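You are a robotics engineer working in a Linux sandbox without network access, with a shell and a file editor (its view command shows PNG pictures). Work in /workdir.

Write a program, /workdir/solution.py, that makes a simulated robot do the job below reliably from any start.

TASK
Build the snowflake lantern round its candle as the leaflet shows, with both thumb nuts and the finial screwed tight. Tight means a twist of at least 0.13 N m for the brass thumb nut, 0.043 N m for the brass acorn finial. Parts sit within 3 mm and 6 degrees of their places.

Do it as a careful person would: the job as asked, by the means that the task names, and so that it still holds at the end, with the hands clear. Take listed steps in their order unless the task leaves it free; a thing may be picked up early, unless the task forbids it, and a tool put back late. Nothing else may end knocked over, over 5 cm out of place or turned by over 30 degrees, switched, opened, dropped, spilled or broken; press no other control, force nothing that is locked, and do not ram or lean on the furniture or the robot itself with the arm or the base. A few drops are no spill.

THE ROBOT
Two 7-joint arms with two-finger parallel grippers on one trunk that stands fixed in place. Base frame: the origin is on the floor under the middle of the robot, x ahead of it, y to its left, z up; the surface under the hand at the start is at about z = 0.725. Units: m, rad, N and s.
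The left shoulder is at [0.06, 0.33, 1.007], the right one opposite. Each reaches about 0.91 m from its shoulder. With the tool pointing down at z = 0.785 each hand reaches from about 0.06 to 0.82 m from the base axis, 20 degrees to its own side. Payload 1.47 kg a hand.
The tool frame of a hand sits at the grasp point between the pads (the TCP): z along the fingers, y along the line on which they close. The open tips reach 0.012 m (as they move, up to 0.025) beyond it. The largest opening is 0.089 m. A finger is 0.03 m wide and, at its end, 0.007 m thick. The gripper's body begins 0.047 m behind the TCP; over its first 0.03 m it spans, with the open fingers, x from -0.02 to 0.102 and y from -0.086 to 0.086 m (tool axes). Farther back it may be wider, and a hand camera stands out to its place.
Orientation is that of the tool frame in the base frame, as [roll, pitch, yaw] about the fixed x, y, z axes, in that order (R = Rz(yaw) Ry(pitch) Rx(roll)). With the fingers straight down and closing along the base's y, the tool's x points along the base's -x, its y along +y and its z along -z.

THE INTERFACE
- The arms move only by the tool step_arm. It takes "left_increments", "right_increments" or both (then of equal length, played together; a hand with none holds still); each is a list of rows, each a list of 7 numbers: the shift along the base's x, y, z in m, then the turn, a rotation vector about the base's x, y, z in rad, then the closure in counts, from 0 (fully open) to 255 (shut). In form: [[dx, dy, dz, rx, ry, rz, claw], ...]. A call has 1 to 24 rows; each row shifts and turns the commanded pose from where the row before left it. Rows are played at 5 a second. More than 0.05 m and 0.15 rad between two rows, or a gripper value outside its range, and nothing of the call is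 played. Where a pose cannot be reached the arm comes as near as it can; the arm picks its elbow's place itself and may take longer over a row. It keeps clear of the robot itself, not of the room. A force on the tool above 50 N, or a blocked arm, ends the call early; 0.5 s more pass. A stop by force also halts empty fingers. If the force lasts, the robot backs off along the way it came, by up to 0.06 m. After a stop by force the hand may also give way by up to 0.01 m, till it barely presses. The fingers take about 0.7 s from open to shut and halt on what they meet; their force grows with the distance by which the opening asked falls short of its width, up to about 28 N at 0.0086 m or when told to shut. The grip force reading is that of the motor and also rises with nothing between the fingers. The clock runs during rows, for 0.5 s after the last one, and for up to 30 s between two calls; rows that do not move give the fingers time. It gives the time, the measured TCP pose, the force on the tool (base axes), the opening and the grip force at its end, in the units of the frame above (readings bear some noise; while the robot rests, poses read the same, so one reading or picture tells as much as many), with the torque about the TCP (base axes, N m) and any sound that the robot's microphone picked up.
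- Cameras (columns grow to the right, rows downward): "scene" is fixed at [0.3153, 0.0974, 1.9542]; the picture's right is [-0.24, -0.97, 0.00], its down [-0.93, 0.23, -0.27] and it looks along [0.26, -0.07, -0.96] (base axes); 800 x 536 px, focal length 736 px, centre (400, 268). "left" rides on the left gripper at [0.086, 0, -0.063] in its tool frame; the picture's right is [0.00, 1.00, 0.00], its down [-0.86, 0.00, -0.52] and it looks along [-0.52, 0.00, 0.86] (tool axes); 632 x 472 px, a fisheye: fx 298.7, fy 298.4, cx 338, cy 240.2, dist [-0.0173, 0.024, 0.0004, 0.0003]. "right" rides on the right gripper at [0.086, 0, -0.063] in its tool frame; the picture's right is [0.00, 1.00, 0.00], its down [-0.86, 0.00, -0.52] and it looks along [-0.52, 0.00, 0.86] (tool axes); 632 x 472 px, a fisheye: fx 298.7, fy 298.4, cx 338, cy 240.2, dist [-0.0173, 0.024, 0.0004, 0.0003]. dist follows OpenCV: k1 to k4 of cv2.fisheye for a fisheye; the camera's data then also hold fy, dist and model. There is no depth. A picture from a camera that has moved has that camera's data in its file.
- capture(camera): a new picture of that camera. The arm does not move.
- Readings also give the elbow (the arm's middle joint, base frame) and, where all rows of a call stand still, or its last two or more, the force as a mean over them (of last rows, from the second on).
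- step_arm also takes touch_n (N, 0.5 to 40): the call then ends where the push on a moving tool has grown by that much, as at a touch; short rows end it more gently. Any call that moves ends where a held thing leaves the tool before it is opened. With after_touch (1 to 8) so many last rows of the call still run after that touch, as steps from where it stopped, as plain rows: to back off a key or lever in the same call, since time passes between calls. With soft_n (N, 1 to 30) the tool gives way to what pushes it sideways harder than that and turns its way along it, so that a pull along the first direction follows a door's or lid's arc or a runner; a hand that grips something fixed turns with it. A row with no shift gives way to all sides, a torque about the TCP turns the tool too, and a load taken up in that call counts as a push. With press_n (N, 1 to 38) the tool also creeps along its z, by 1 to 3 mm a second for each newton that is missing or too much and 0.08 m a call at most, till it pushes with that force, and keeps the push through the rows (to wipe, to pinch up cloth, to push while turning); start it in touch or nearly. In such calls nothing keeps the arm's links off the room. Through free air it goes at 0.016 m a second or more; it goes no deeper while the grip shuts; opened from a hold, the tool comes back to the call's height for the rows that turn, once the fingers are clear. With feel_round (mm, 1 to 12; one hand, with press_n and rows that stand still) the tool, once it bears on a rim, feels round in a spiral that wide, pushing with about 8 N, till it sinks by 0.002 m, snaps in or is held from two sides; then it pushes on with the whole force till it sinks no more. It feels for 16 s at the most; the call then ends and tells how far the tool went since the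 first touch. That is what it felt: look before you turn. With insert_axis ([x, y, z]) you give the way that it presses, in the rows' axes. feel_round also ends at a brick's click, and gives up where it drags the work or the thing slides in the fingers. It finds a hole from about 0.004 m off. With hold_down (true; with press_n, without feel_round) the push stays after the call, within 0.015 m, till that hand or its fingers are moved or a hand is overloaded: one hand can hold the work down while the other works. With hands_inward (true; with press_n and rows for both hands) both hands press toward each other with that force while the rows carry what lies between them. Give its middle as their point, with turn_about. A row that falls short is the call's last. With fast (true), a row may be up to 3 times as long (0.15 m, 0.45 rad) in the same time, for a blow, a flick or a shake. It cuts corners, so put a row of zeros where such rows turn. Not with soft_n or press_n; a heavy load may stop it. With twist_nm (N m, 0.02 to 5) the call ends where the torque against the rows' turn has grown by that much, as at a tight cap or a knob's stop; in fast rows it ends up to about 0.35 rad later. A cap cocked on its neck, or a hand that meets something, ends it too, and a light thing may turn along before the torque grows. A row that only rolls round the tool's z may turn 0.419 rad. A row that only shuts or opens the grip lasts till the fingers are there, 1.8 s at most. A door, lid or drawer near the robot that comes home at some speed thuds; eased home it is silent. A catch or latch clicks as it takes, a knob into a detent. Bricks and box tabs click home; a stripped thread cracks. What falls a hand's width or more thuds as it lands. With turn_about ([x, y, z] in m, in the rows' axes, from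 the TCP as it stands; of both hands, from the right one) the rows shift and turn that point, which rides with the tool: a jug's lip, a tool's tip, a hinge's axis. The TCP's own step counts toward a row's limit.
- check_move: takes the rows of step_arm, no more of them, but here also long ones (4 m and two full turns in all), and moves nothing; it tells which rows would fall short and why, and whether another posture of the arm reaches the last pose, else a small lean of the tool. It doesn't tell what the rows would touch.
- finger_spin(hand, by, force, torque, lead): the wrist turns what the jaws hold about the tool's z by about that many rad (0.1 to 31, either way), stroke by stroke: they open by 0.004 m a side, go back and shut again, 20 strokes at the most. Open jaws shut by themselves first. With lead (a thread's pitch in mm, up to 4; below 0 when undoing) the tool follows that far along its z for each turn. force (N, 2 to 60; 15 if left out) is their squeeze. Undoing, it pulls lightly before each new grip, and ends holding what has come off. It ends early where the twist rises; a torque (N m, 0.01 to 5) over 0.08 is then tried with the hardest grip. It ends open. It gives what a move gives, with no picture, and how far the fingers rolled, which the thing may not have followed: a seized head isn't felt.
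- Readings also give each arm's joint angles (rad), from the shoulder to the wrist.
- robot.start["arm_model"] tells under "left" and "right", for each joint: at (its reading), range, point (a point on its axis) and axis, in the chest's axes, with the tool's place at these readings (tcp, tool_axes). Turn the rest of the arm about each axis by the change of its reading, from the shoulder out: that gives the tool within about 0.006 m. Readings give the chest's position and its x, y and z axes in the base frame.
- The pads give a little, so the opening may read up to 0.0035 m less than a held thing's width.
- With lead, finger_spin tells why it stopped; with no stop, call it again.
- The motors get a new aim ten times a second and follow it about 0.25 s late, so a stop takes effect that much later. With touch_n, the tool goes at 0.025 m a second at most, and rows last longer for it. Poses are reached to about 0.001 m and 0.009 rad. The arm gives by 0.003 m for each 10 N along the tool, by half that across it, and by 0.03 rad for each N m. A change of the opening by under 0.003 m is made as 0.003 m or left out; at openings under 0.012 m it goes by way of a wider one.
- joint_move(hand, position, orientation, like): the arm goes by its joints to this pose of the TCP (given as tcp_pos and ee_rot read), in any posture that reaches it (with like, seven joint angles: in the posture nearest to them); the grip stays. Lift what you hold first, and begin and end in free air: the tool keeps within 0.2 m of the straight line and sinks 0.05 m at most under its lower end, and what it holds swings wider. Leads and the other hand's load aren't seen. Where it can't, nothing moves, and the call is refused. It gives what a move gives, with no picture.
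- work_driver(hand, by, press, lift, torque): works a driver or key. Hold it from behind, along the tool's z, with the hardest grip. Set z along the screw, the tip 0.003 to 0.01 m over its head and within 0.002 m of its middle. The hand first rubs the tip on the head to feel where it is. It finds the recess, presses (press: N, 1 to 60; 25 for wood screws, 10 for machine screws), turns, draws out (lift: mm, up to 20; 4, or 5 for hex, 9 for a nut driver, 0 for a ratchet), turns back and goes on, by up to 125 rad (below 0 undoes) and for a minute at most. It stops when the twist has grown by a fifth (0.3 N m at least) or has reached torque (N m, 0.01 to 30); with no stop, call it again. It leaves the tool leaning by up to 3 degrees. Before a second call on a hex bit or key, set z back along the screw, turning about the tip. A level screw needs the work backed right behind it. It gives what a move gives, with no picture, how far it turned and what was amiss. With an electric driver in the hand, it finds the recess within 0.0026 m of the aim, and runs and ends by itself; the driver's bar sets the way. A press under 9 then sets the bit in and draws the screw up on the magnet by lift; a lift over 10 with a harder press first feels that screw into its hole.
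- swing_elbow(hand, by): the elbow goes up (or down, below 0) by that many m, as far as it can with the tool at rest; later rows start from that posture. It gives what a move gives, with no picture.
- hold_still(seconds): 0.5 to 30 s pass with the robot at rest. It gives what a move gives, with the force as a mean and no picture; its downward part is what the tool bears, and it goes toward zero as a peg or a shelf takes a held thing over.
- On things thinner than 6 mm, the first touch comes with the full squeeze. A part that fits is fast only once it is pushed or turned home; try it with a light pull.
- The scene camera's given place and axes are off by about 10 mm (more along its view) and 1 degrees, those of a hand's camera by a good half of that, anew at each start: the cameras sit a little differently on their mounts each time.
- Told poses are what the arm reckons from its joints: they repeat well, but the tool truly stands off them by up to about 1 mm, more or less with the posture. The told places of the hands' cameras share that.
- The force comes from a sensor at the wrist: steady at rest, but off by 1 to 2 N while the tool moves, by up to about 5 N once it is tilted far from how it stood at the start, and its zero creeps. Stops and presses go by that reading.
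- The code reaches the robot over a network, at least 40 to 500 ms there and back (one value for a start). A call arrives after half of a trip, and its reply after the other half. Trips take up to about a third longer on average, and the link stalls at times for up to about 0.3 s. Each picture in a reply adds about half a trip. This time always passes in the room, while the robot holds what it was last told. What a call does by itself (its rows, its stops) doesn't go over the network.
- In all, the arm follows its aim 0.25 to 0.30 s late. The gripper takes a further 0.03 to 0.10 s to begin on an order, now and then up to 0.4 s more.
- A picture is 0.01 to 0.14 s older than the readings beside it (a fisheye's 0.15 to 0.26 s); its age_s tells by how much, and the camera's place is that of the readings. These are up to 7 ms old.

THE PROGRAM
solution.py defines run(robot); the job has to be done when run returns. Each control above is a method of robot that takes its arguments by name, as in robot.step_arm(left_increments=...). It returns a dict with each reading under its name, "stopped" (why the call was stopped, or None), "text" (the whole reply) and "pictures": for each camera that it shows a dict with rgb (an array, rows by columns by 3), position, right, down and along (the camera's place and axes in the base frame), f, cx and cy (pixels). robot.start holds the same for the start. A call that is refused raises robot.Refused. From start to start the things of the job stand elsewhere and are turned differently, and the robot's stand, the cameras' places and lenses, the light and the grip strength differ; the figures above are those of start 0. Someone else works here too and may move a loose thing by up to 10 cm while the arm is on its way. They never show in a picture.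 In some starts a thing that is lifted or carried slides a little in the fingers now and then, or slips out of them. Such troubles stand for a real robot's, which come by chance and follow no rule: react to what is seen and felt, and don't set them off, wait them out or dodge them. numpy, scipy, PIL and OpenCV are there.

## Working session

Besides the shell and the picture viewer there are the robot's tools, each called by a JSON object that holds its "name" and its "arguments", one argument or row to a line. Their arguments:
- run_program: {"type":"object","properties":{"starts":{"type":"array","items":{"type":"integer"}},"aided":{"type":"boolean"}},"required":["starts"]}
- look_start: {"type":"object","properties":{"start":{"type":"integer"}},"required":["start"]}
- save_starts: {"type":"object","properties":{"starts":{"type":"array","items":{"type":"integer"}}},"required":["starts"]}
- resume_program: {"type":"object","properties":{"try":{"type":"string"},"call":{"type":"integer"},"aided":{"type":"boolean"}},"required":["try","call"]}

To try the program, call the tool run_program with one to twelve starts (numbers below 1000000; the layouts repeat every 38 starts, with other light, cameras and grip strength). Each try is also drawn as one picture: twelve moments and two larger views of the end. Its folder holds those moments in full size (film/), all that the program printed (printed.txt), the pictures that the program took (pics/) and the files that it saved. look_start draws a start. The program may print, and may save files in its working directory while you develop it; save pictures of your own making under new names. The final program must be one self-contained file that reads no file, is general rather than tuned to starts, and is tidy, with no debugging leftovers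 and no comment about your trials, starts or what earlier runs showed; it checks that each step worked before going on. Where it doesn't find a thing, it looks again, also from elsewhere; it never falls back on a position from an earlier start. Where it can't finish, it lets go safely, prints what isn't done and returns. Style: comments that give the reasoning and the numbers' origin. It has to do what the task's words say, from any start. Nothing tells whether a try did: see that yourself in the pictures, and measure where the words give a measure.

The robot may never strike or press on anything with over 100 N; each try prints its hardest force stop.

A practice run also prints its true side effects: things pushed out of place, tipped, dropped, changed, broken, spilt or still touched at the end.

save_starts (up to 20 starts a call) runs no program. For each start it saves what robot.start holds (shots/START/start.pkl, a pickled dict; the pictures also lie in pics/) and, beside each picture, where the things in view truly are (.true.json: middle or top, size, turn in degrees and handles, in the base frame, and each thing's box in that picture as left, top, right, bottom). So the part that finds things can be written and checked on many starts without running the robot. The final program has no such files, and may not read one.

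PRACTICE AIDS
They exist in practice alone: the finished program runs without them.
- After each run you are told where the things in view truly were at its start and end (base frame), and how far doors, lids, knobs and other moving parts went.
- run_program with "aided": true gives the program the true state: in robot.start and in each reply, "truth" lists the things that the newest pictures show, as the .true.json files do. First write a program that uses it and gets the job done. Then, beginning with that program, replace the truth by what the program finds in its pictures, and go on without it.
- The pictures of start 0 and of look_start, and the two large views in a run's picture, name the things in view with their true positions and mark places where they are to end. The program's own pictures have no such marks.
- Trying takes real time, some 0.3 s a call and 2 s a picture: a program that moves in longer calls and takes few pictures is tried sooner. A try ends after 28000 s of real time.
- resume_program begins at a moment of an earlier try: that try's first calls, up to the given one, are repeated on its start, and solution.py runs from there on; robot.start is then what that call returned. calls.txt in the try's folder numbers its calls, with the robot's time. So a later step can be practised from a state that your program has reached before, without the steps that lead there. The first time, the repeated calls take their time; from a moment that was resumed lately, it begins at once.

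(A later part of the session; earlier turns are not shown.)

```bash
cd /workdir && sed -n '/c548 /,/c699 /p' runs/038_start128/log.txt | grep -v -E "swing|park|= enter True (leaflet|holder|finial)" | cut -c1-175 | head -70;  sed -n '/build_in candle/,/c135 /p' runs/038_start128/log.txt | grep "lower True" | cut -c1-150
```

```text
1107.2 c548    STOP in row 6 (left hand): the held thing left the tool; the comman [0.4491, 0.3646, 0.8365] [0.9, 1.0, 0.5] [-0.16, 0.08, 0.07] {}
1107.2 c548  PRINT Setback: the roof slipped out of the fingers
1107.2 c548  recover
1108.4 c549  survey
1116.6 c554   look 72 left <0.4006 0.5411 1.0796 y130.4 t0.1>
1120.9 c558   look 73 left <0.4399 0.2194 1.0797 y130.0 t0.2>
1129.1 c563   look 74 left <0.4404 0.1389 1.0798 y-49.8 t0.1>
1143.0 c570   look 75 right <0.3992 -0.5403 1.0808 y-130.4 t0.1>
1147.4 c574   look 76 right <0.4398 -0.2189 1.0801 y-130.3 t0.1>
1155.5 c579   look 77 right <0.4398 -0.1390 1.0798 y50.0 t0.3>
1155.5 c579   = enter True frame <0.4954 0.0068 0.7250 y10.1 t0.0> ttilt 0 err [-0.6, -0.2, -6.0] yaw 0.1 
1155.5 c579   = enter False leaflet <0.8880 0.0600 0.7250 y1.0 t0.0>notruth 
1155.5 c579   = enter True roof <0.4442 0.3660 0.7250 y-35.6 t0.0> ttilt 0 err [0.2, 1.0, -5.3] yaw 0.4 
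1155.5 c579  build_in roof
1155.5 c579   take left roof <0.4480 0.3633 0.7931 y-35.6 t17.2>
1176.7 c586     look 78 left <0.4601 0.3546 0.8670 y-35.6 t17.0>
1176.7 c586    = see 0.0004 roof <0.4441 0.3656 0.7250 y-35.6 t0.0> ttilt 0 err [0.1, 0.6, -5.3] yaw 0.4 
1178.1 c588     look 79 left <0.4582 0.3559 0.8361 y-35.5 t16.8>
1178.1 c588    = see 0.0002 roof <0.4442 0.3657 0.7250 y-35.6 t0.0> ttilt 0 err [0.2, 0.7, -5.3] yaw 0.4 
1190.8 c597   = take True op 0.0360 
1190.8 c597   put_down left <0.3693 0.2376 0.7931 y-30.0 t17.2>
1194.5 c600    look 80 left <0.3807 0.2312 0.8367 y-30.0 t17.3>
1194.5 c600    = see_in_hand None grasp [15.8, 0.0, 66.5] tilt 0.0  ttilt 0 err [-0.4, 0.5, -4.7] yaw -0.1 
1199.6 c602     STOP in row 9 (left hand): the force on the tool changed by as much [0.3695, 0.2373, 0.7935] [1.3, 1.0, 0.7] [-0.13, 0.1, 0.09] {}
1199.6 c602    = lower True (0.0160)<0.3695 0.2373 0.7935 y-30.0 t17.3>[1.3 1.  0.7] foot 0.7254 
1202.2 c604   take right roof <0.3655 0.2397 0.7900 y149.8 t0.0>
1218.1 c613     look 81 right <0.3652 0.2389 0.8646 y150.0 t0.2>
1218.1 c613     = enter True roof <0.3092 0.2361 0.7250 y-29.9 t0.0> ttilt 0 err [0.2, 0.1, -5.3] yaw 0.1 
1218.1 c613    = see 0.0567 roof <0.3092 0.2361 0.7250 y-29.9 t0.0> ttilt 0 err [0.2, 0.1, -5.3] yaw 0.1 
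1218.1 c613   = take False op 0.0536 
1218.1 c613   take right roof <0.3092 0.2361 0.7900 y150.1 t0.0>
1219.8 c616     look 82 right <0.3095 0.2366 0.8647 y149.9 t0.5>
1219.8 c616    = see 0.0004 roof <0.3093 0.2365 0.7250 y-29.9 t0.0> ttilt 0 err [0.3, 0.5, -5.3] yaw 0.1 
1221.3 c618     look 83 right <0.3094 0.2360 0.8349 y150.3 t0.3>
1221.3 c618    = see 0.0009 roof <0.3097 0.2360 0.7250 y-30.1 t0.0> ttilt 0 err [0.7, -0.0, -5.3] yaw -0.1 
1229.2 c623   = take True op 0.0360 
1229.2 c623   bring right
1238.8 c628    look 84 right <0.4952 0.0070 0.9739 y-79.7 t0.2>
1238.8 c628    = see_in_hand None grasp [-0.1, 0.2, 64.4] tilt 0.5  ttilt 0 err [-0.1, 0.8, -4.8] yaw 0.3 
1238.8 c628    = see 0.0005 frame <0.4952 0.0070 0.7250 y10.3 t0.0> ttilt 0 err [-0.8, -0.0, -6.0] yaw 0.3 
1238.8 c628   = bring <0.0000 0.0000 0.1499 y0.0 t0.0>  
1238.8 c628   set_in right <0.4952 0.0070 0.8749 y10.3 t0.0> 0.0081 0.0014
1246.0 c634    = hover True <0.4960 0.0078 0.9526 y-79.8 t0.8> 
1248.8 c635    = lower False (0.0090)<0.4959 0.0075 0.9437 y-79.8 t0.8>[-0.7  1.1 -1.3] foot 0.8793 
1250.8 c636     STOP in row 7 (right hand): the force on the tool changed by as muc [0.4961, 0.0071, 0.9405] [-0.9, 0.8, 0.5] [-0.08, -0.2, 0.01] {}
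1250.8 c636    = lower True (0.0090)<0.4961 0.0071 0.9405 y-79.8 t0.3>[-0.9  0.8  0.5] foot 0.8761 
1253.5 c638  build_in finial
1253.5 c638   take left finial <0.5772 0.3347 0.7564 y-49.2 t17.2>
1267.3 c645     look 85 left <0.5859 0.3260 0.8298 y-49.2 t17.2>
1267.3 c645    = see 0.0010 finial <0.5585 0.3563 0.7348 y-50.2 t85.3> ttilt 85 err [-0.2, 0.7, -0.6] yaw -0.2 
1268.9 c647     look 86 left <0.5846 0.3254 0.7994 y-50.3 t17.2>
1268.9 c647    = see 0.0003 finial <0.5583 0.3562 0.7348 y-50.2 t85.3> ttilt 85 err [-0.5, 0.5, -0.6] yaw -0.2 
1281.5 c656   = take True op 0.0227 
1281.5 c656   put_down left <0.4008 0.2361 0.7561 y-120.0 t65.2>
1287.8 c660    look 87 left <0.4204 0.2727 0.7745 y-120.2 t65.5>
1287.8 c660    = see_in_hand None grasp [-19.5, 0.0, 27.3] tilt 3.1  ttilt 3 err [0.5, 0.3, 0.6] yaw 1.0 
1293.4 c662     STOP in row 10 (left hand): the force on the tool changed by as muc [0.4015, 0.2358, 0.7554] [-1.0, 1.6, 5.3] [0.4, -0.44, 0.2] {}
1293.4 c662    = lower True (0.0160)<0.4015 0.2358 0.7554 y-120.6 t65.1>[-1.   1.6  5.3] foot 0.7263 
1296.0 c664   take right finial <0.3926 0.2204 0.7627 y148.9 t0.0>
1315.4 c673     look 88 right <0.3931 0.2204 0.8386 y148.6 t0.1>
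1315.4 c673    = see 0.0008 finial <0.3932 0.2209 0.7250 y0.0 t0.0> ttilt 0 err [0.2, 0.9, 0.1] yaw 31.0 
1317.0 c675     look 89 right <0.3937 0.2211 0.8083 y149.1 t0.3>
1317.0 c675    = see 0.0008 finial <0.3939 0.2204 0.7250 y0.0 t0.0> ttilt 0 err [0.9, 0.4, 0.1] yaw 31.0 
1326.0 c681   = take True op 0.0227 
1326.0 c681   bring right
1334.8 c685    look 90 right <0.4948 0.0060 0.9967 y-79.4 t0.3>
1334.8 c685    = see_in_hand None grasp [1.6, 0.0, 35.7] tilt 1.0  ttilt 0 err [0.1, -0.4, 2.2] yaw 31.0 
1334.8 c685    = see 0.0005 frame <0.4956 0.0071 0.7250 y10.3 t0.0> ttilt 0 err [-0.4, 0.1, -6.0] yaw 0.3 
1334.8 c685   = bring <0.0000 0.0000 0.2113 y0.0 t0.0>  
1334.8 c685   set_on_stud right <0.0000 0.0000 0.2113 y0.0 t0.0>
 170.5 c89     = lower True (0.0160)<0.3475 0.1974 0.8355 y127.1 t17.4>[0.6 0.8 0.5] foot 0.7262 
 221.4 c121    = lower True (0.0090)<0.4945 0.0048 0.8289 y11.2 t0.1>[-0.5  1.2 -1.1] foot 0.7447 
 228.3 c126    = lower True (0.0090)<0.4947 0.0053 0.8251 y11.2 t0.3>[0.7 0.9 0.3] foot 0.7406 
 414.4 c277    = lower True (0.0090)<0.4930 0.0051 0.8257 y11.0 t0.1>[ 2.1  0.2 -1.3] foot 0.7404 
 461.2 c304    = lower True (0.0090)<0.5053 -0.0492 0.8659 y11.0 t0.3>[0.3 0.5 1.1] foot 0.7448 
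 505.3 c331    = lower True (0.0090)<0.5512 0.0167 0.8705 y-78.7 t0.3>[0.5 0.2 1. ] foot 0.7498 
 515.3 c336     = lower True (0.0241)<0.5516 0.0166 0.8938 y-78.7 t0.3>[0.8 0.4 1.1] 
 571.0 c368    = lower True (0.0090)<0.4848 0.0601 0.8674 y-169.0 t0.5>[ 1.2  0.1 -0.5] foot 0.7465 
 614.2 c394    = lower True (0.0340)<0.4417 -0.0042 0.9894 y-78.9 t0.4>[ 0.6  0.2 -0.4] foot 0.8685 
 639.4 c406    = lower True (0.0090)<0.4409 -0.0046 0.8660 y-78.6 t0.2>[0.6 0.1 0.8] foot 0.7451 
 677.5 c432    = lower True (0.0090)<0.5514 0.0171 0.9263 y-79.5 t1.7>[-1.3  0.3  1.2] foot 0.8956 
 682.0 c436    = lower True (0.0090)<0.5518 0.0173 0.9268 y-79.6 t1.6>[-0.8  0.2  0.9] foot 0.8960 
 686.6 c440    = lower True (0.0090)<0.5527 0.0180 0.9270 y-79.1 t2.0>[-1.3  0.3  1.3] foot 0.8966 
 695.1 c448    = lower True (0.0096)<0.5511 0.0182 0.9265 y-79.1 t1.6>[-1.9 -0.1  0.9] foot 0.8957 
 704.3 c456    = lower True (0.0096)<0.5510 0.0171 0.9232 y-79.7 t1.9>[-1.   0.5 -0.2] foot 0.8927 
 717.0 c466    = lower True (0.0090)<0.5496 0.0157 0.9025 y-79.4 t1.5>[0.3 1.4 0.3] foot 0.8720 
 754.2 c492    = lower True (0.0150)<0.5393 0.0698 0.9269 y-34.6 t0.2>[-0.9  0.3  1. ] foot 0.8961 
 949.8 c530    = lower True (0.0150)<0.4515 -0.0579 0.9175 y-34.2 t0.2>[ 0.9 -0.3  0.9] foot 0.8895 
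1199.6 c602    = lower True (0.0160)<0.3695 0.2373 0.7935 y-30.0 t17.3>[1.3 1.  0.7] foot 0.7254 
1250.8 c636    = lower True (0.0090)<0.4961 0.0071 0.9405 y-79.8 t0.3>[-0.9  0.8  0.5] foot 0.8761 
1293.4 c662    = lower True (0.0160)<0.4015 0.2358 0.7554 y-120.6 t65.1>[-1.   1.6  5.3] foot 0.7263 
1340.4 c689    = lower True (0.0150)<0.4952 0.0090 0.9846 y-79.9 t0.3>[-1.2  1.1  1. ] foot 0.9489 
1365.4 c700    = lower True (0.0150)<0.4959 0.0071 0.9858 y-80.0 t0.1>[-1.2  0.6 -1.5] foot 0.9495 
1394.2 c711    = lower True (0.0150)<0.4951 0.0072 0.9851 y-79.7 t2.9>[-1.1  1.1 -1.8] foot 0.9488 
1419.1 c718    = lower True (0.0150)<0.4961 0.0067 0.9843 y-79.9 t5.4>[-0.7  0.7 -1.3] foot 0.9478 
1444.2 c725    = lower True (0.0150)<0.4956 0.0077 0.9844 y-79.7 t8.1>[-0.9  0.7 -1.4] foot 0.9483 
```

View /workdir/runs/038_start128/film.png

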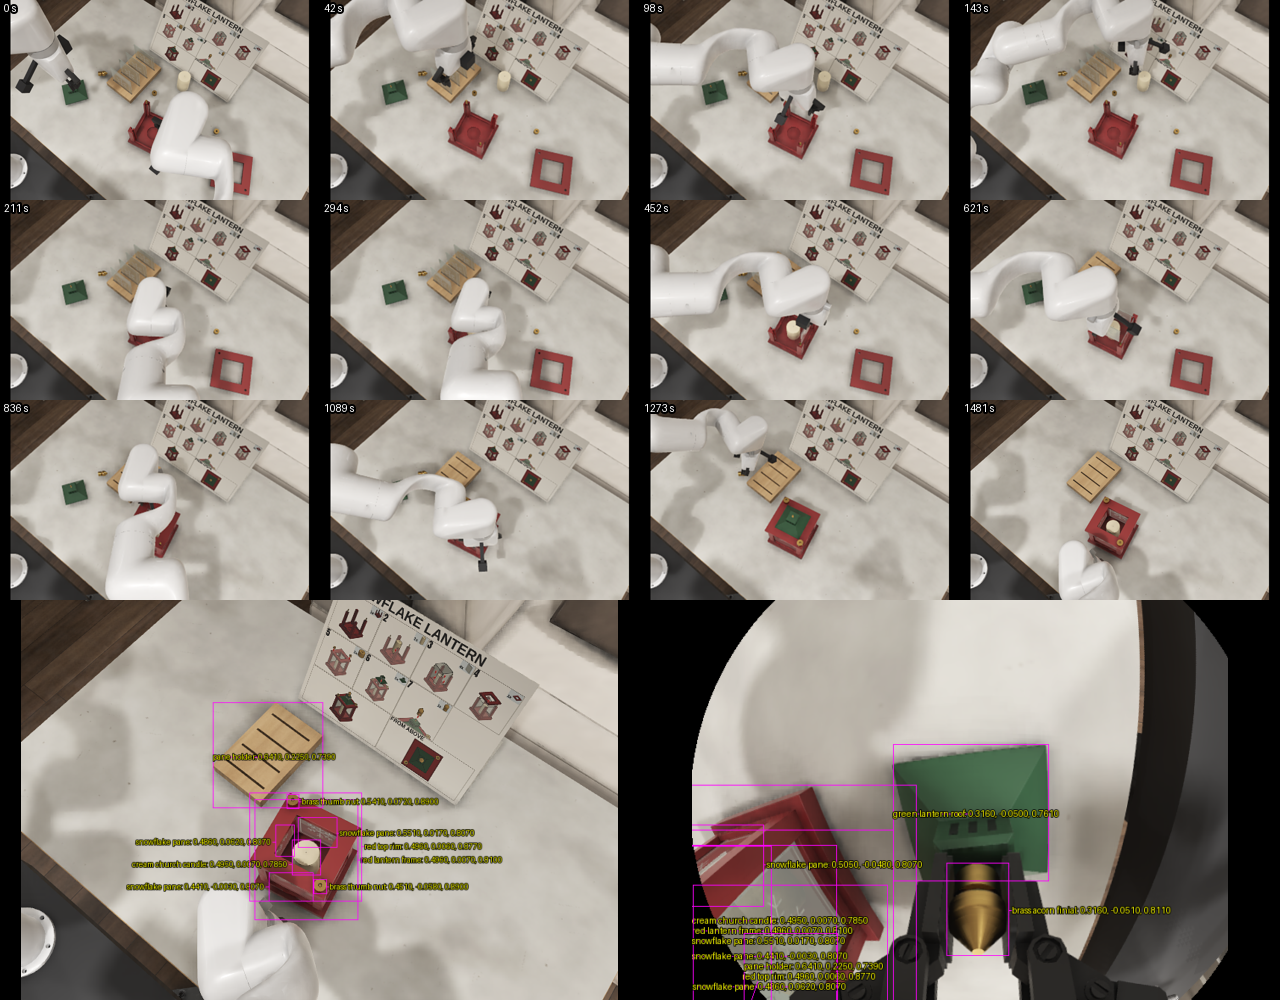

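```bash
cd /workdir && sed -n '/c685   set_on_stud/,/c740 /p' runs/038_start128/log.txt | cut -c1-215 | head -62; echo; grep -h -A4 "set_on_stud" runs/03[2678]*/log.txt | grep -A4 "0.2113 y" | grep "= lower" | grep -o "foot.*" | tr '\n' ' '
```

```text
1334.8 c685   set_on_stud right <0.0000 0.0000 0.2113 y0.0 t0.0>
1338.5 c688    = hover True <0.4953 0.0092 0.9873 y-79.9 t0.3> 
1340.4 c689     STOP in row 6 (right hand): the force on the tool changed by as muc [0.4952, 0.009, 0.9846] [-1.2, 1.1, 1.0] [-0.18, -0.18, 0.02] {}
1340.4 c689    = lower True (0.0150)<0.4952 0.0090 0.9846 y-79.9 t0.3>[-1.2  1.1  1. ] foot 0.9489 
1355.8 c691    STOP in row 8 (right hand): it sank and bears again, or is held fro [0.4954, 0.0006, 0.9826] [-2.2, 0.8, 0.9] [-0.12, -0.06, 0.03] {'the right tool went since the first touch': [0.0003, -0.0085, -0.00
1357.2 c693    look 91 right <0.4958 0.0007 0.9954 y-79.5 t1.2>
1357.2 c693    = see_in_hand None grasp [-0.4, 0.0, 36.3] tilt 1.8  ttilt 4 err [-0.0, 1.2, 1.3] yaw 30.9 
1357.2 c693    = see 0.0003 frame <0.4956 0.0072 0.7250 y10.1 t0.0> ttilt 0 err [-0.4, 0.2, -6.0] yaw 0.1 
1363.8 c699    = hover True <0.4954 0.0072 0.9877 y-80.0 t0.1> 
1365.4 c700     STOP in row 5 (right hand): the force on the tool changed by as muc [0.4959, 0.0071, 0.9858] [-1.2, 0.6, -1.5] [-0.11, -0.17, 0.02] {}
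1365.4 c700    = lower True (0.0150)<0.4959 0.0071 0.9858 y-80.0 t0.1>[-1.2  0.6 -1.5] foot 0.9495 
1384.4 c702    STOP  [0.4949, 0.0056, 0.9833] [1.3, 1.6, 3.6] [-0.06, -0.22, 0.01] {'the right tool went since the first touch': [-0.0019, -0.0014, -0.0019]}
1385.8 c704    look 92 right <0.4936 0.0056 0.9935 y-78.9 t0.1>
1385.8 c704    = see_in_hand None grasp [-1.9, -0.1, 36.3] tilt 2.5  ttilt 6 err [0.4, 1.6, 0.3] yaw 29.6 
1385.8 c704    = see 0.0003 frame <0.4955 0.0071 0.7250 y10.2 t0.0> ttilt 0 err [-0.5, 0.1, -6.0] yaw 0.2 
1392.4 c710    = hover True <0.4949 0.0073 0.9882 y-79.7 t2.9> 
1394.2 c711     STOP in row 6 (right hand): the force on the tool changed by as muc [0.4951, 0.0072, 0.9851] [-1.1, 1.1, -1.8] [-0.19, -0.16, 0.03] {}
1394.2 c711    = lower True (0.0150)<0.4951 0.0072 0.9851 y-79.7 t2.9>[-1.1  1.1 -1.8] foot 0.9488 
1413.2 c713    STOP  [0.4961, 0.0073, 0.9831] [-4.4, 0.0, 4.4] [-0.19, -0.16, 0.02] {'the right tool went since the first touch': [0.0007, 0.0004, -0.0016]}
1414.6 c715    look 93 right <0.4975 0.0075 0.9944 y-79.5 t3.1>
1414.6 c715    = see_in_hand None grasp [-3.4, -0.1, 36.3] tilt 2.1  ttilt 6 err [0.3, 2.2, 0.1] yaw 27.9 
1414.6 c715    = see 0.0005 frame <0.4960 0.0069 0.7250 y10.3 t0.0> ttilt 0 err [-0.0, -0.1, -6.0] yaw 0.3 
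1417.1 c717    = hover True <0.4957 0.0069 0.9871 y-79.9 t5.4> 
1419.1 c718     STOP in row 7 (right hand): the force on the tool changed by as muc [0.4961, 0.0067, 0.9843] [-0.7, 0.7, -1.3] [-0.1, -0.14, 0.02] {}
1419.1 c718    = lower True (0.0150)<0.4961 0.0067 0.9843 y-79.9 t5.4>[-0.7  0.7 -1.3] foot 0.9478 
1438.1 c720    STOP  [0.497, 0.0031, 0.9833] [-3.9, 2.0, 1.8] [-0.12, 0.01, 0.01] {'the right tool went since the first touch': [0.0004, -0.0037, -0.0007]}
1439.5 c722    look 94 right <0.4984 0.0021 0.9962 y-79.6 t5.1>
1439.5 c722    = see_in_hand None grasp [-4.4, 0.1, 35.8] tilt 2.9  ttilt 6 err [0.2, 1.3, 0.2] yaw 25.8 
1439.5 c722    = see 0.0004 frame <0.4959 0.0073 0.7250 y10.3 t0.0> ttilt 0 err [-0.1, 0.3, -6.0] yaw 0.3 
1442.2 c724    = hover True <0.4958 0.0082 0.9876 y-79.7 t8.1> 
1444.2 c725     STOP in row 6 (right hand): the force on the tool changed by as muc [0.4956, 0.0077, 0.9844] [-0.9, 0.7, -1.4] [-0.11, -0.13, 0.04] {}
1444.2 c725    = lower True (0.0150)<0.4956 0.0077 0.9844 y-79.7 t8.1>[-0.9  0.7 -1.4] foot 0.9483 
1460.7 c727    STOP in row 8 (right hand): it sank and bears again, or is held fro [0.4919, 0.01, 0.9838] [-0.8, 1.5, -0.9] [-0.07, -0.18, -0.01] {'the right tool went since the first touch': [-0.0039, 0.0023, -0.00
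1462.1 c729    look 95 right <0.4919 0.0099 0.9962 y-79.6 t8.6>
1462.1 c729    = see_in_hand None grasp [-4.8, -0.2, 35.0] tilt 1.4  ttilt 4 err [0.2, 2.0, 0.1] yaw 24.9 
1462.1 c729    = see 0.0005 frame <0.4960 0.0069 0.7250 y10.3 t0.0> ttilt 0 err [0.0, -0.1, -6.0] yaw 0.3 
1462.1 c729  PRINT Setback: the finial does not find its stud
1462.1 c729  recover
1462.1 c729   park left
1462.1 c729   put_back right
1462.1 c729    put_down right <0.3116 -0.0587 0.7603 y-91.4 t9.8>
1466.0 c731  PRINT Setback: the right arm fell short of its path
1466.0 c731  recover
1466.0 c731   park left
1466.0 c731   put_back right
1466.0 c731    put_down right <0.3116 -0.0587 0.7603 y-91.4 t9.8>
1467.2 c733  PRINT Setback: the right arm fell short of its path
1467.2 c733  recover
1467.2 c733   park left
1467.2 c733   put_back right
1467.2 c733    put_down right <0.3116 -0.0587 0.7603 y-91.4 t9.8>
1468.4 c735  PRINT Setback: the right arm fell short of its path
1468.4 c735  recover
1468.4 c735   park left
1468.4 c735   put_back right
1468.4 c735    put_down right <0.3116 -0.0587 0.7603 y-91.4 t9.8>
1469.4 c737     STOP in row 2 (right hand): the force on the tool passed its limit  [0.3157, -0.0459, 0.8133] [-1.1, 1.6, 2.9] [-0.1, -0.12, 0.05] {'stops so far': '1, the hardest at 63 N'}
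1469.4 c737  PRINT Setback: the right arm was stopped: stopped in row 2 (right hand): the force on the tool passed its limit at 63 N (the readings are from after the stop); the commanded pose is now the measured one
1469.4 c737  recover
1469.4 c737   park left
1469.4 c737   put_back right
1469.4 c737    put_down right <0.3116 -0.0587 0.7603 y-91.4 t9.8>

foot 0.9430  foot 0.9479  foot 0.9478  foot 0.9486  foot 0.9436  foot 0.9429  foot 0.9437  foot 0.9421  foot 0.9488  foot 0.9433  foot 0.9437  foot 0.9484  foot 0.9460  foot 0.9469  foot 0.9434  foot 0.9439  foot 0.9469  foot 0.9420  foot 0.9439  foot 0.9494  foot 0.9430  foot 0.9435  foot 0.9439  foot 0.9436  foot 0.9440  foot 0.9443  foot 0.9487  foot 0.9438  foot 0.9425  foot 0.9489  foot 0.9440  foot 0.9483  foot 0.9487  foot 0.9452  
```

```bash
cd /workdir && wc -l src/*.py && cat src/80_job.py
```

```text
   148 src/10_geom.py
   151 src/20_parts.py
   105 src/30_kin.py
   216 src/40_vision.py
   213 src/45_find.py
   143 src/50_arm.py
   179 src/60_plan.py
   339 src/65_grips.py
   144 src/70_watch.py
   356 src/80_job.py
  1994 total
# ---------------------------------------------------------------- the job

# Twists to screw to: 1.5 and 2.5 times what counts as tight, since the wrist's reading scatters by 0.02 N m;
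# and what is enough where the pads slip before that.
TWIST = {NUT: (0.2, 0.16), FINIAL: (0.11, 0.085)}
# Where a part that misses its seat comes to rest, over that seat, and by how much it may miss, in mm.
LEDGE = {CANDLE: (7, 1.5), PANE: (150, 1), RIM: (24, 1.2), ROOF: (8.1, 1.4)}
SEATED = 2.5 * MM   # a part that stands less high than this over its seat is in it
PATIENCE = 12       # setbacks with one part before the job is given up


class Job(Watcher):
    prepared = False
    screwing = None   # the arm, the part and the tool's pose at the top of its thread, while it is not yet tight

    def take(self, arm, thing, grip):
        """Take a thing by a planned grip. False if a look shows that the plan no longer fits."""
        target, hold = thing.base or thing, inv(thing.T) @ grip   # a pane is found by its holder
        out, failed, askew = way_out(thing, grip), thing.failed_grips, thing.askew
        thing.failed_grips = failed + [grip]   # so it stays if a setback ends this call
        self.use(arm)
        arm.open(opening_for(thing, grip))
        first = self.raised(arm, shifted(grip, out), grip[2, 3] + out[2] + 0.03)   # the thing may have been moved
        self.travel(arm, first if self.effort(arm, first, 0 * UP, arm.opening, [thing]) < np.inf else shifted(grip, out))
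        for near in (False, True):
            if near:
                self.mind_arm(arm, thing.T @ hold)
                arm.move(shifted(thing.T @ hold, out), 20 * MM)
            if self.see(arm, target) > 0.015:
                thing.failed_grips = failed
                return False
        grip = thing.T @ hold
        arm.settle(shifted(grip, out))
        if not arm.move(grip, 5 * MM, touch_n=4) and np.linalg.norm((arm.at - grip)[:3, 3]) > 2.5 * MM:
            target.lost = True
            raise Setback(f'the fingers met something on their way to the {thing.name}')
        arm.close()
        least = min(thing.kind.width, thing.kind.height) if skewed(thing, grip) else thing.kind.width
        spare = min(4 * MM, least / 2)
        if not least - spare < arm.opening < width_for(thing, grip) + spare:
            target.lost = True
            raise Setback(f'the fingers did not close on the {thing.name} as they should')
        arm.hold(thing, arm.at @ gripped(thing, arm.at))
        thing.failed_grips, thing.fell = [], False
        if thing.kind is not FRAME:
            arm.shift(out, 10 * MM)
            if askew:
                self.back_away(arm)
        return True

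    def let_go(self, arm, out):
        arm.open(arm.opening + 0.014)
        arm.shift(out, 20 * MM)

    def put_down(self, arm, put):
        """Set the held thing on the table, with the tool as in put."""
        thing, out = arm.held, -HOVER * put[:3, 2]
        self.travel(arm, shifted(put, out))
        view = arm.look()
        self.see_in_hand(arm, view)
        self.notice(view)
        T = put @ arm.grasp
        if self.gap(apply(T, thing.kind.skin), [thing]).min() < 0.01:
            raise Setback(f'the spot for the {thing.name} is no longer free')
        self.mind_arm(arm, put)
        over = np.r_[apply(T, thing.kind.shape.points), apply(put, hand_skin(thing.kind.width))][:, 2].min() - TABLE
        if arm.move(shifted(put, (7 * MM - over) * UP), 5 * MM, touch_n=4):
            arm.lower(0.016)
        if not arm.stopped or apply(thing.T, thing.kind.shape.points)[:, 2].min() > TABLE + 0.012:
            raise Setback(f'the {thing.name} did not come to rest on the table')
        arm.open(arm.opening + 0.014)
        thing.put(resting(thing.kind, thing.T))
        arm.shift(out, 20 * MM)

    def drag_frame(self):
        """Where the job can't be done as things stand, draw the frame nearer by one of its posts."""
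        for _ in range(8):
            way = None if self.rehearse() else self.plan_drag()
            if not way:
                return
            arm, grip, shift, blockers, swept = way
            if blockers:
                arm, grip, put = self.put_aside(blockers[0], swept)
                if self.take(arm, blockers[0], grip):
                    self.put_down(arm, put)
            elif self.take(arm, self.frame, grip):
                arm.shift(2 * MM * UP)   # this takes most of its weight off the table
                if not arm.shift(shift, 5 * MM, touch_n=12):
                    raise Setback('the frame caught on something')
                arm.lower(5 * MM)
                self.let_go(arm, 0.08 * UP)
                self.frame.put(upright(*self.frame.T[:2, 3], TABLE, yaw_of(self.frame.T)))

    def fetch(self, thing):
        """Gives the arm that holds a thing so that it can go to its seat."""
        for _ in range(8):
            if thing not in self.others():
                raise Setback(f'the {thing.name} has not been found')
            way = self.plan(thing) or self.inspect(thing.base or thing) and self.plan(thing)
            if not way:
                (thing.base or thing).lost, thing.failed_grips = True, []
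                for arm in self.arms:
                    arm.barred = []
                raise Setback(f'no way to bring the {thing.name} to its place')
            arm, grip, put = way
            if self.take(arm, thing, grip):
                if put is None:
                    return arm
                self.put_down(arm, put)
        raise Setback(f'the {thing.name} could not be taken')

    def bring(self, arm):
        """Carry the held part over a seat, till a look shows the lantern where it was thought to be. Gives the seat."""
        thing = arm.held
        self.use(arm)
        for _ in range(4):
            ways = self.seatings(arm, thing, arm.grasp)
            if not ways:
                break
            _, T, seat = ways[0]
            T = shifted(T, self.headroom(thing.kind, seat) * UP)
            if thing.kind is RIM:   # it would hide the frame, so that is looked at from a step aside
                self.travel(arm, self.raised(arm, shifted(T, 0.13 * unit((T @ arm.grasp - T)[:3, 3] * [1, 1, 0])), 0.98))
            else:
                self.travel(arm, T)
            view = arm.look()
            self.see_in_hand(arm, view)
            if self.see(arm, self.frame, view) < 8 * MM:
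                if thing.kind is RIM:
                    self.travel(arm, T)
                    self.see_in_hand(arm, arm.look())
                return seat
        raise Setback(f'the {thing.name} could not be brought over its seat')

    def hover(self, arm, place, height):
        """Hold the part's foot exactly over a pose. False if it meets something on the way."""
        T = max(tool_poses(arm.held.kind, place, arm.grasp), key=lambda T: np.trace(T[:3, :3] @ arm.at[:3, :3].T))
        if not arm.held.kind.turns and tilt_of(T) < .035:   # less tilt than 2 degrees is not seen for sure
            T = tool(T[:3, 3], yaw_and_lean(T)[0])
            T = shifted(T, (place - T @ arm.grasp)[:3, 3])
        T = shifted(T, height * UP)
        if np.linalg.norm((T - arm.at)[:3, 3]) > 3 * MM and not arm.move(T, 5 * MM, touch_n=4):
            return False
        arm.settle(T, arm.grasp[:3, 3])
        return True

    def feel_top(self, arm, thing, place):
        """Let go of a part and touch it with shut fingers. Gives how much higher its top is than it should be."""
        def excess():
            tips = apply(arm.at, [(x, 0, finger_reach(0.)) for x in (-0.014, 0.014)])
            return tips[:, 2].min() - place[2, 3] - thing.kind.height

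        self.let_go(arm, (0.02 - excess()) * UP)
        arm.close()
        arm.lower(excess() + 4 * MM)
        found = excess()
        arm.shift(0.015 * UP, 10 * MM)
        return found

    def set_in(self, arm, place, ledge, step):
        """Lower the candle, a pane, the rim or the roof into its place. Only a part that has found its recess, grooves,
        studs or window gets down to the seat's height; one that lands higher is tried a little to the side."""
        thing, clear = arm.held, ledge + 5 * MM
        offsets = [r * step * heading(2 * np.pi * k / n) for r, n in ((0, 2), (1, 6), (2, 10)) for k in range(n)]
        if thing.kind is PANE:   # the grooves are wide; it is the pane's length that only just fits
            offsets = [np.array([k * sign * step, 0, 0]) for k in range(7) for sign in (1, -1)][1:]
        for offset in offsets:
            if self.hover(arm, place @ pose(offset), clear):
                # Slowly past the ledge (for a pane the studs' tops, then the posts'), faster on, slowly at the end.
                if not arm.lower(clear - ledge + (29 if thing.kind is PANE else 4) * MM):
                    way = (thing.T - place)[2, 3] - 4 * MM
                    if way < 4 * MM or not arm.lower(way, 4 * MM, 8):
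                        arm.lower(9 * MM)
            height = (thing.T - place)[2, 3]
            if abs(height) < SEATED:
                return
            if thing.kind is PANE and height < min(0.025, ledge / 2):   # it may be down, having slid in the fingers
                hold = inv(shifted(place, height * UP)) @ arm.at
                height = self.feel_top(arm, thing, place)
                if height < SEATED:
                    return
                arm.open(opening_for(thing, arm.at))
                arm.move(shifted(place, height * UP) @ hold, 5 * MM, touch_n=4)
                arm.close()
                arm.hold(thing, shifted(place, height * UP))
            clear = max(clear, height + 4 * MM)
            arm.shift((clear - height) * UP, 5 * MM)
            self.see_in_hand(arm, arm.look())
        raise Setback(f'the {thing.name} does not go into its seat')

    def set_on_stud(self, arm, seat):
        """A nut or the finial has found its stud when it has dropped to the start of the thread. A nut that is upside
        down takes no hold there and slides on to the rim."""
        def height():
            return (thing.T - self.frame.T @ seat)[2, 3]

        thing, slid = arm.held, 0
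        for _ in range(5):
            if self.hover(arm, self.frame.T @ seat, 15 * MM):   # the studs stand 11 or 12 mm over the seats
                touched = arm.lower(15 * MM)
                for search in ({}, {'feel_round': 3}):   # on the stud already, a search would drag the lantern
                    if height() > THREAD + SEATED:
                        arm.rest(8, press_n=5, **search)
                if touched and abs(height() - THREAD) < SEATED:
                    return
                slid += height() < SEATED
            arm.shift((24 * MM - height()) * UP, 5 * MM)
            if thing.kind is NUT and slid == 2:
                arm.hold(thing, turned_over(NUT, thing.T))
                raise Setback(f'the {thing.name} is upside down')
            view = arm.look()
            self.see_in_hand(arm, view)
            self.see(arm, self.frame, view)
        raise Setback(f'the {thing.name} does not find its stud')

    def screw(self):
        """Turn a part down its thread of six turns (38 rad) at 1 mm each, till the twist has risen. It is gripped
        anew, since the wrist has to turn about the stud itself."""
        arm, thing, top = self.screwing
        arm.open(thing.kind.width + 8 * MM)
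        if np.linalg.norm((thing.T - top)[:2, 3]) > 3 * MM:   # the search for the stud has moved the lantern
            arm.shift(0.04 * UP, 20 * MM)
        if np.linalg.norm((arm.at - top)[:3, 3]) > 0.015:   # that, or a setback has come between
            self.use(arm)
            self.travel(arm, shifted(top, 0.04 * UP))
            self.see(arm, self.frame)
            top[:2, 3] = thing.T[:2, 3]
            arm.settle(shifted(top, 0.04 * UP))
        for _ in range(8):
            sunk, slipping = min(thing.rolled / (2 * np.pi) * MM, THREAD), thing.rolled > 43
            arm.settle(tool(top[:3, 3] - sunk * UP, yaw_and_lean(arm.at)[0]))
            went, tight = arm.spin(by=8 if slipping else min(31, 45 - thing.rolled), lead=.1 if slipping else 1.,
                                   torque=TWIST[thing.kind][slipping])
            thing.rolled += went
            early = tight and thing.rolled < 33 and went < 1.5   # it is fast sooner than it should be
            if tight and thing.rolled >= 33 or early and self.feel_top(arm, thing, thing.T) < SEATED:
                self.screwing = None
                return arm.shift(0.05 * UP, 20 * MM)
            if early:
                break
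        raise Failure(f'the {thing.name} is on its stud, but does not screw down tight')

    def build_in(self, thing):
        arm = next((arm for arm in self.arms if arm.held is thing), None) or self.fetch(thing)
        seat = self.bring(arm)
        if thing.kind in TWIST:
            self.set_on_stud(arm, seat)
            # To screw it, the finger tips go down the part to 3.5 mm over its foot.
            height = (self.frame.T @ seat)[2, 3] + THREAD + 3.5 * MM + finger_reach(thing.kind.width)
            self.screwing = arm, thing, tool([*apply(thing.T, 4 * MM * UP)[:2], height], yaw_and_lean(arm.at)[0])
        else:
            self.set_in(arm, self.frame.T @ seat, *np.array(LEDGE[thing.kind]) * MM)
        if arm.held:
            arm.open(arm.opening + (8 * MM if self.screwing else 0.014))
        thing.put(self.frame.T @ seat, self.frame)
        if thing.kind is RIM:
            self.frame.kind = CAGE
        if self.screwing:
            self.screw()
        else:
            arm.shift((0.1 if thing.kind is CANDLE else 0.05) * UP, 20 * MM)

    def free_slots(self):
        return [self.holder.T @ pose((0, y, SLOT_FLOOR)) for y in SLOTS
                if all(abs(pane.local[1, 3] - y) > 0.01 for pane in self.things if pane.base is self.holder)]

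    def put_back(self, arm):
        """Empty the hand: a pane goes into a free slot of the holder, anything else to a free spot."""
        thing, kind = arm.held, arm.held.kind
        if kind is PANE:
            ledge = HOLDER.height - SLOT_FLOOR
            for _, T, slot in by_effort((self.effort(arm, T, 2 * ledge * UP, kind.width, [thing]), T, slot)
                                        for slot in self.free_slots() for T in tool_poses(kind, slot, arm.grasp)):
                self.travel(arm, shifted(T, 2 * ledge * UP))
                self.set_in(arm, slot, ledge, 1 * MM)
                self.let_go(arm, HOVER * UP)
                return thing.put(slot, self.holder)
        else:
            way = setting(thing, arm.grasp, True) or setting(thing, arm.grasp, False)
            for spot in self.free_spots(thing) if way else []:
                for put in self.puttings(arm, thing, way[1], spot):
                    return self.put_down(arm, put)
        raise Setback(f'there is no place to put the {thing.name} down')

    def feel_for(self, pane):
        """A pane is too clear to be looked for. But one that slips out over its slot or its seat falls into that,
        and its top can be felt there."""
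        arm = min(self.arms, key=lambda arm: np.linalg.norm(arm.at[:3, 3] - pane.middle))
        places = [(slot, self.holder) for slot in self.free_slots()]
        for place, base in places + [(self.frame.T @ seat, self.frame) for seat in self.seats(PANE)]:
            if np.linalg.norm((place - pane.T)[:2, 3]) < 0.02:
                place = nearest_turn(PANE, place, pane.T)
                self.travel(arm, shifted(place @ inv(arm.grasp), 0.05 * UP))
                if abs(self.feel_top(arm, pane, place)) < SEATED:
                    pane.lost = pane.fell = False
                    return pane.put(place, base)
        raise Failure('a pane has fallen over, and is too wide to be picked up flat')

    def recover(self, for_good=False):
        """After a setback: draw the hands back, and put down what they hold so that it can be taken anew.
        A pane is kept, since its slot is harder to hit than its seat."""
        for arm in self.arms:
            if arm.held is self.frame:
                arm.lower(5 * MM)
                arm.held, self.frame.lost = None, True
            if not arm.held and arm.claw == 255:
                arm.open(arm.opening + 0.014)
            self.back_away(arm)
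            if arm.held and (for_good or arm.held.kind is not PANE):
                self.use(arm)
                self.put_back(arm)

    def work(self):
        for thing in self.things:
            if thing.kind is PANE and thing.fell:
                self.feel_for(thing)
        if any(thing.lost for thing in self.loose()):
            self.survey()
        if self.frame.lost:
            raise Setback('the frame has not been found')
        if not self.prepared:
            self.drag_frame()
            self.learn_cameras()
            self.prepared = True
        if self.screwing:
            self.screw()
        while thing := self.arms[0].held or self.arms[1].held or self.next_part():
            self.build_in(thing)

    def run(self):
        troubles, setbacks = (Setback, self.arms[0].robot.Refused), Counter()
        while setbacks[len(self.built())] < PATIENCE:
            try:
                self.recover()
                self.work()
                break
            except troubles as trouble:
                print('Setback:', trouble)
                setbacks[len(self.built())] += 1
            except Failure as trouble:
                print('Not done:', trouble)
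                break
        for _ in range(3):
            with suppress(*troubles):
                self.recover(for_good=True)
                for arm in self.arms:
                    self.park(arm)
                break
        left = [thing.name for kind in ORDER for thing in self.things if thing.kind is kind and thing not in self.built()]
        if self.screwing:
            print('Not screwed tight:', self.screwing[1].name)
        print('Not built in: ' + ', '.join(left) if left else 'All parts are in.')


def run(robot):
    Job(robot).run()
```

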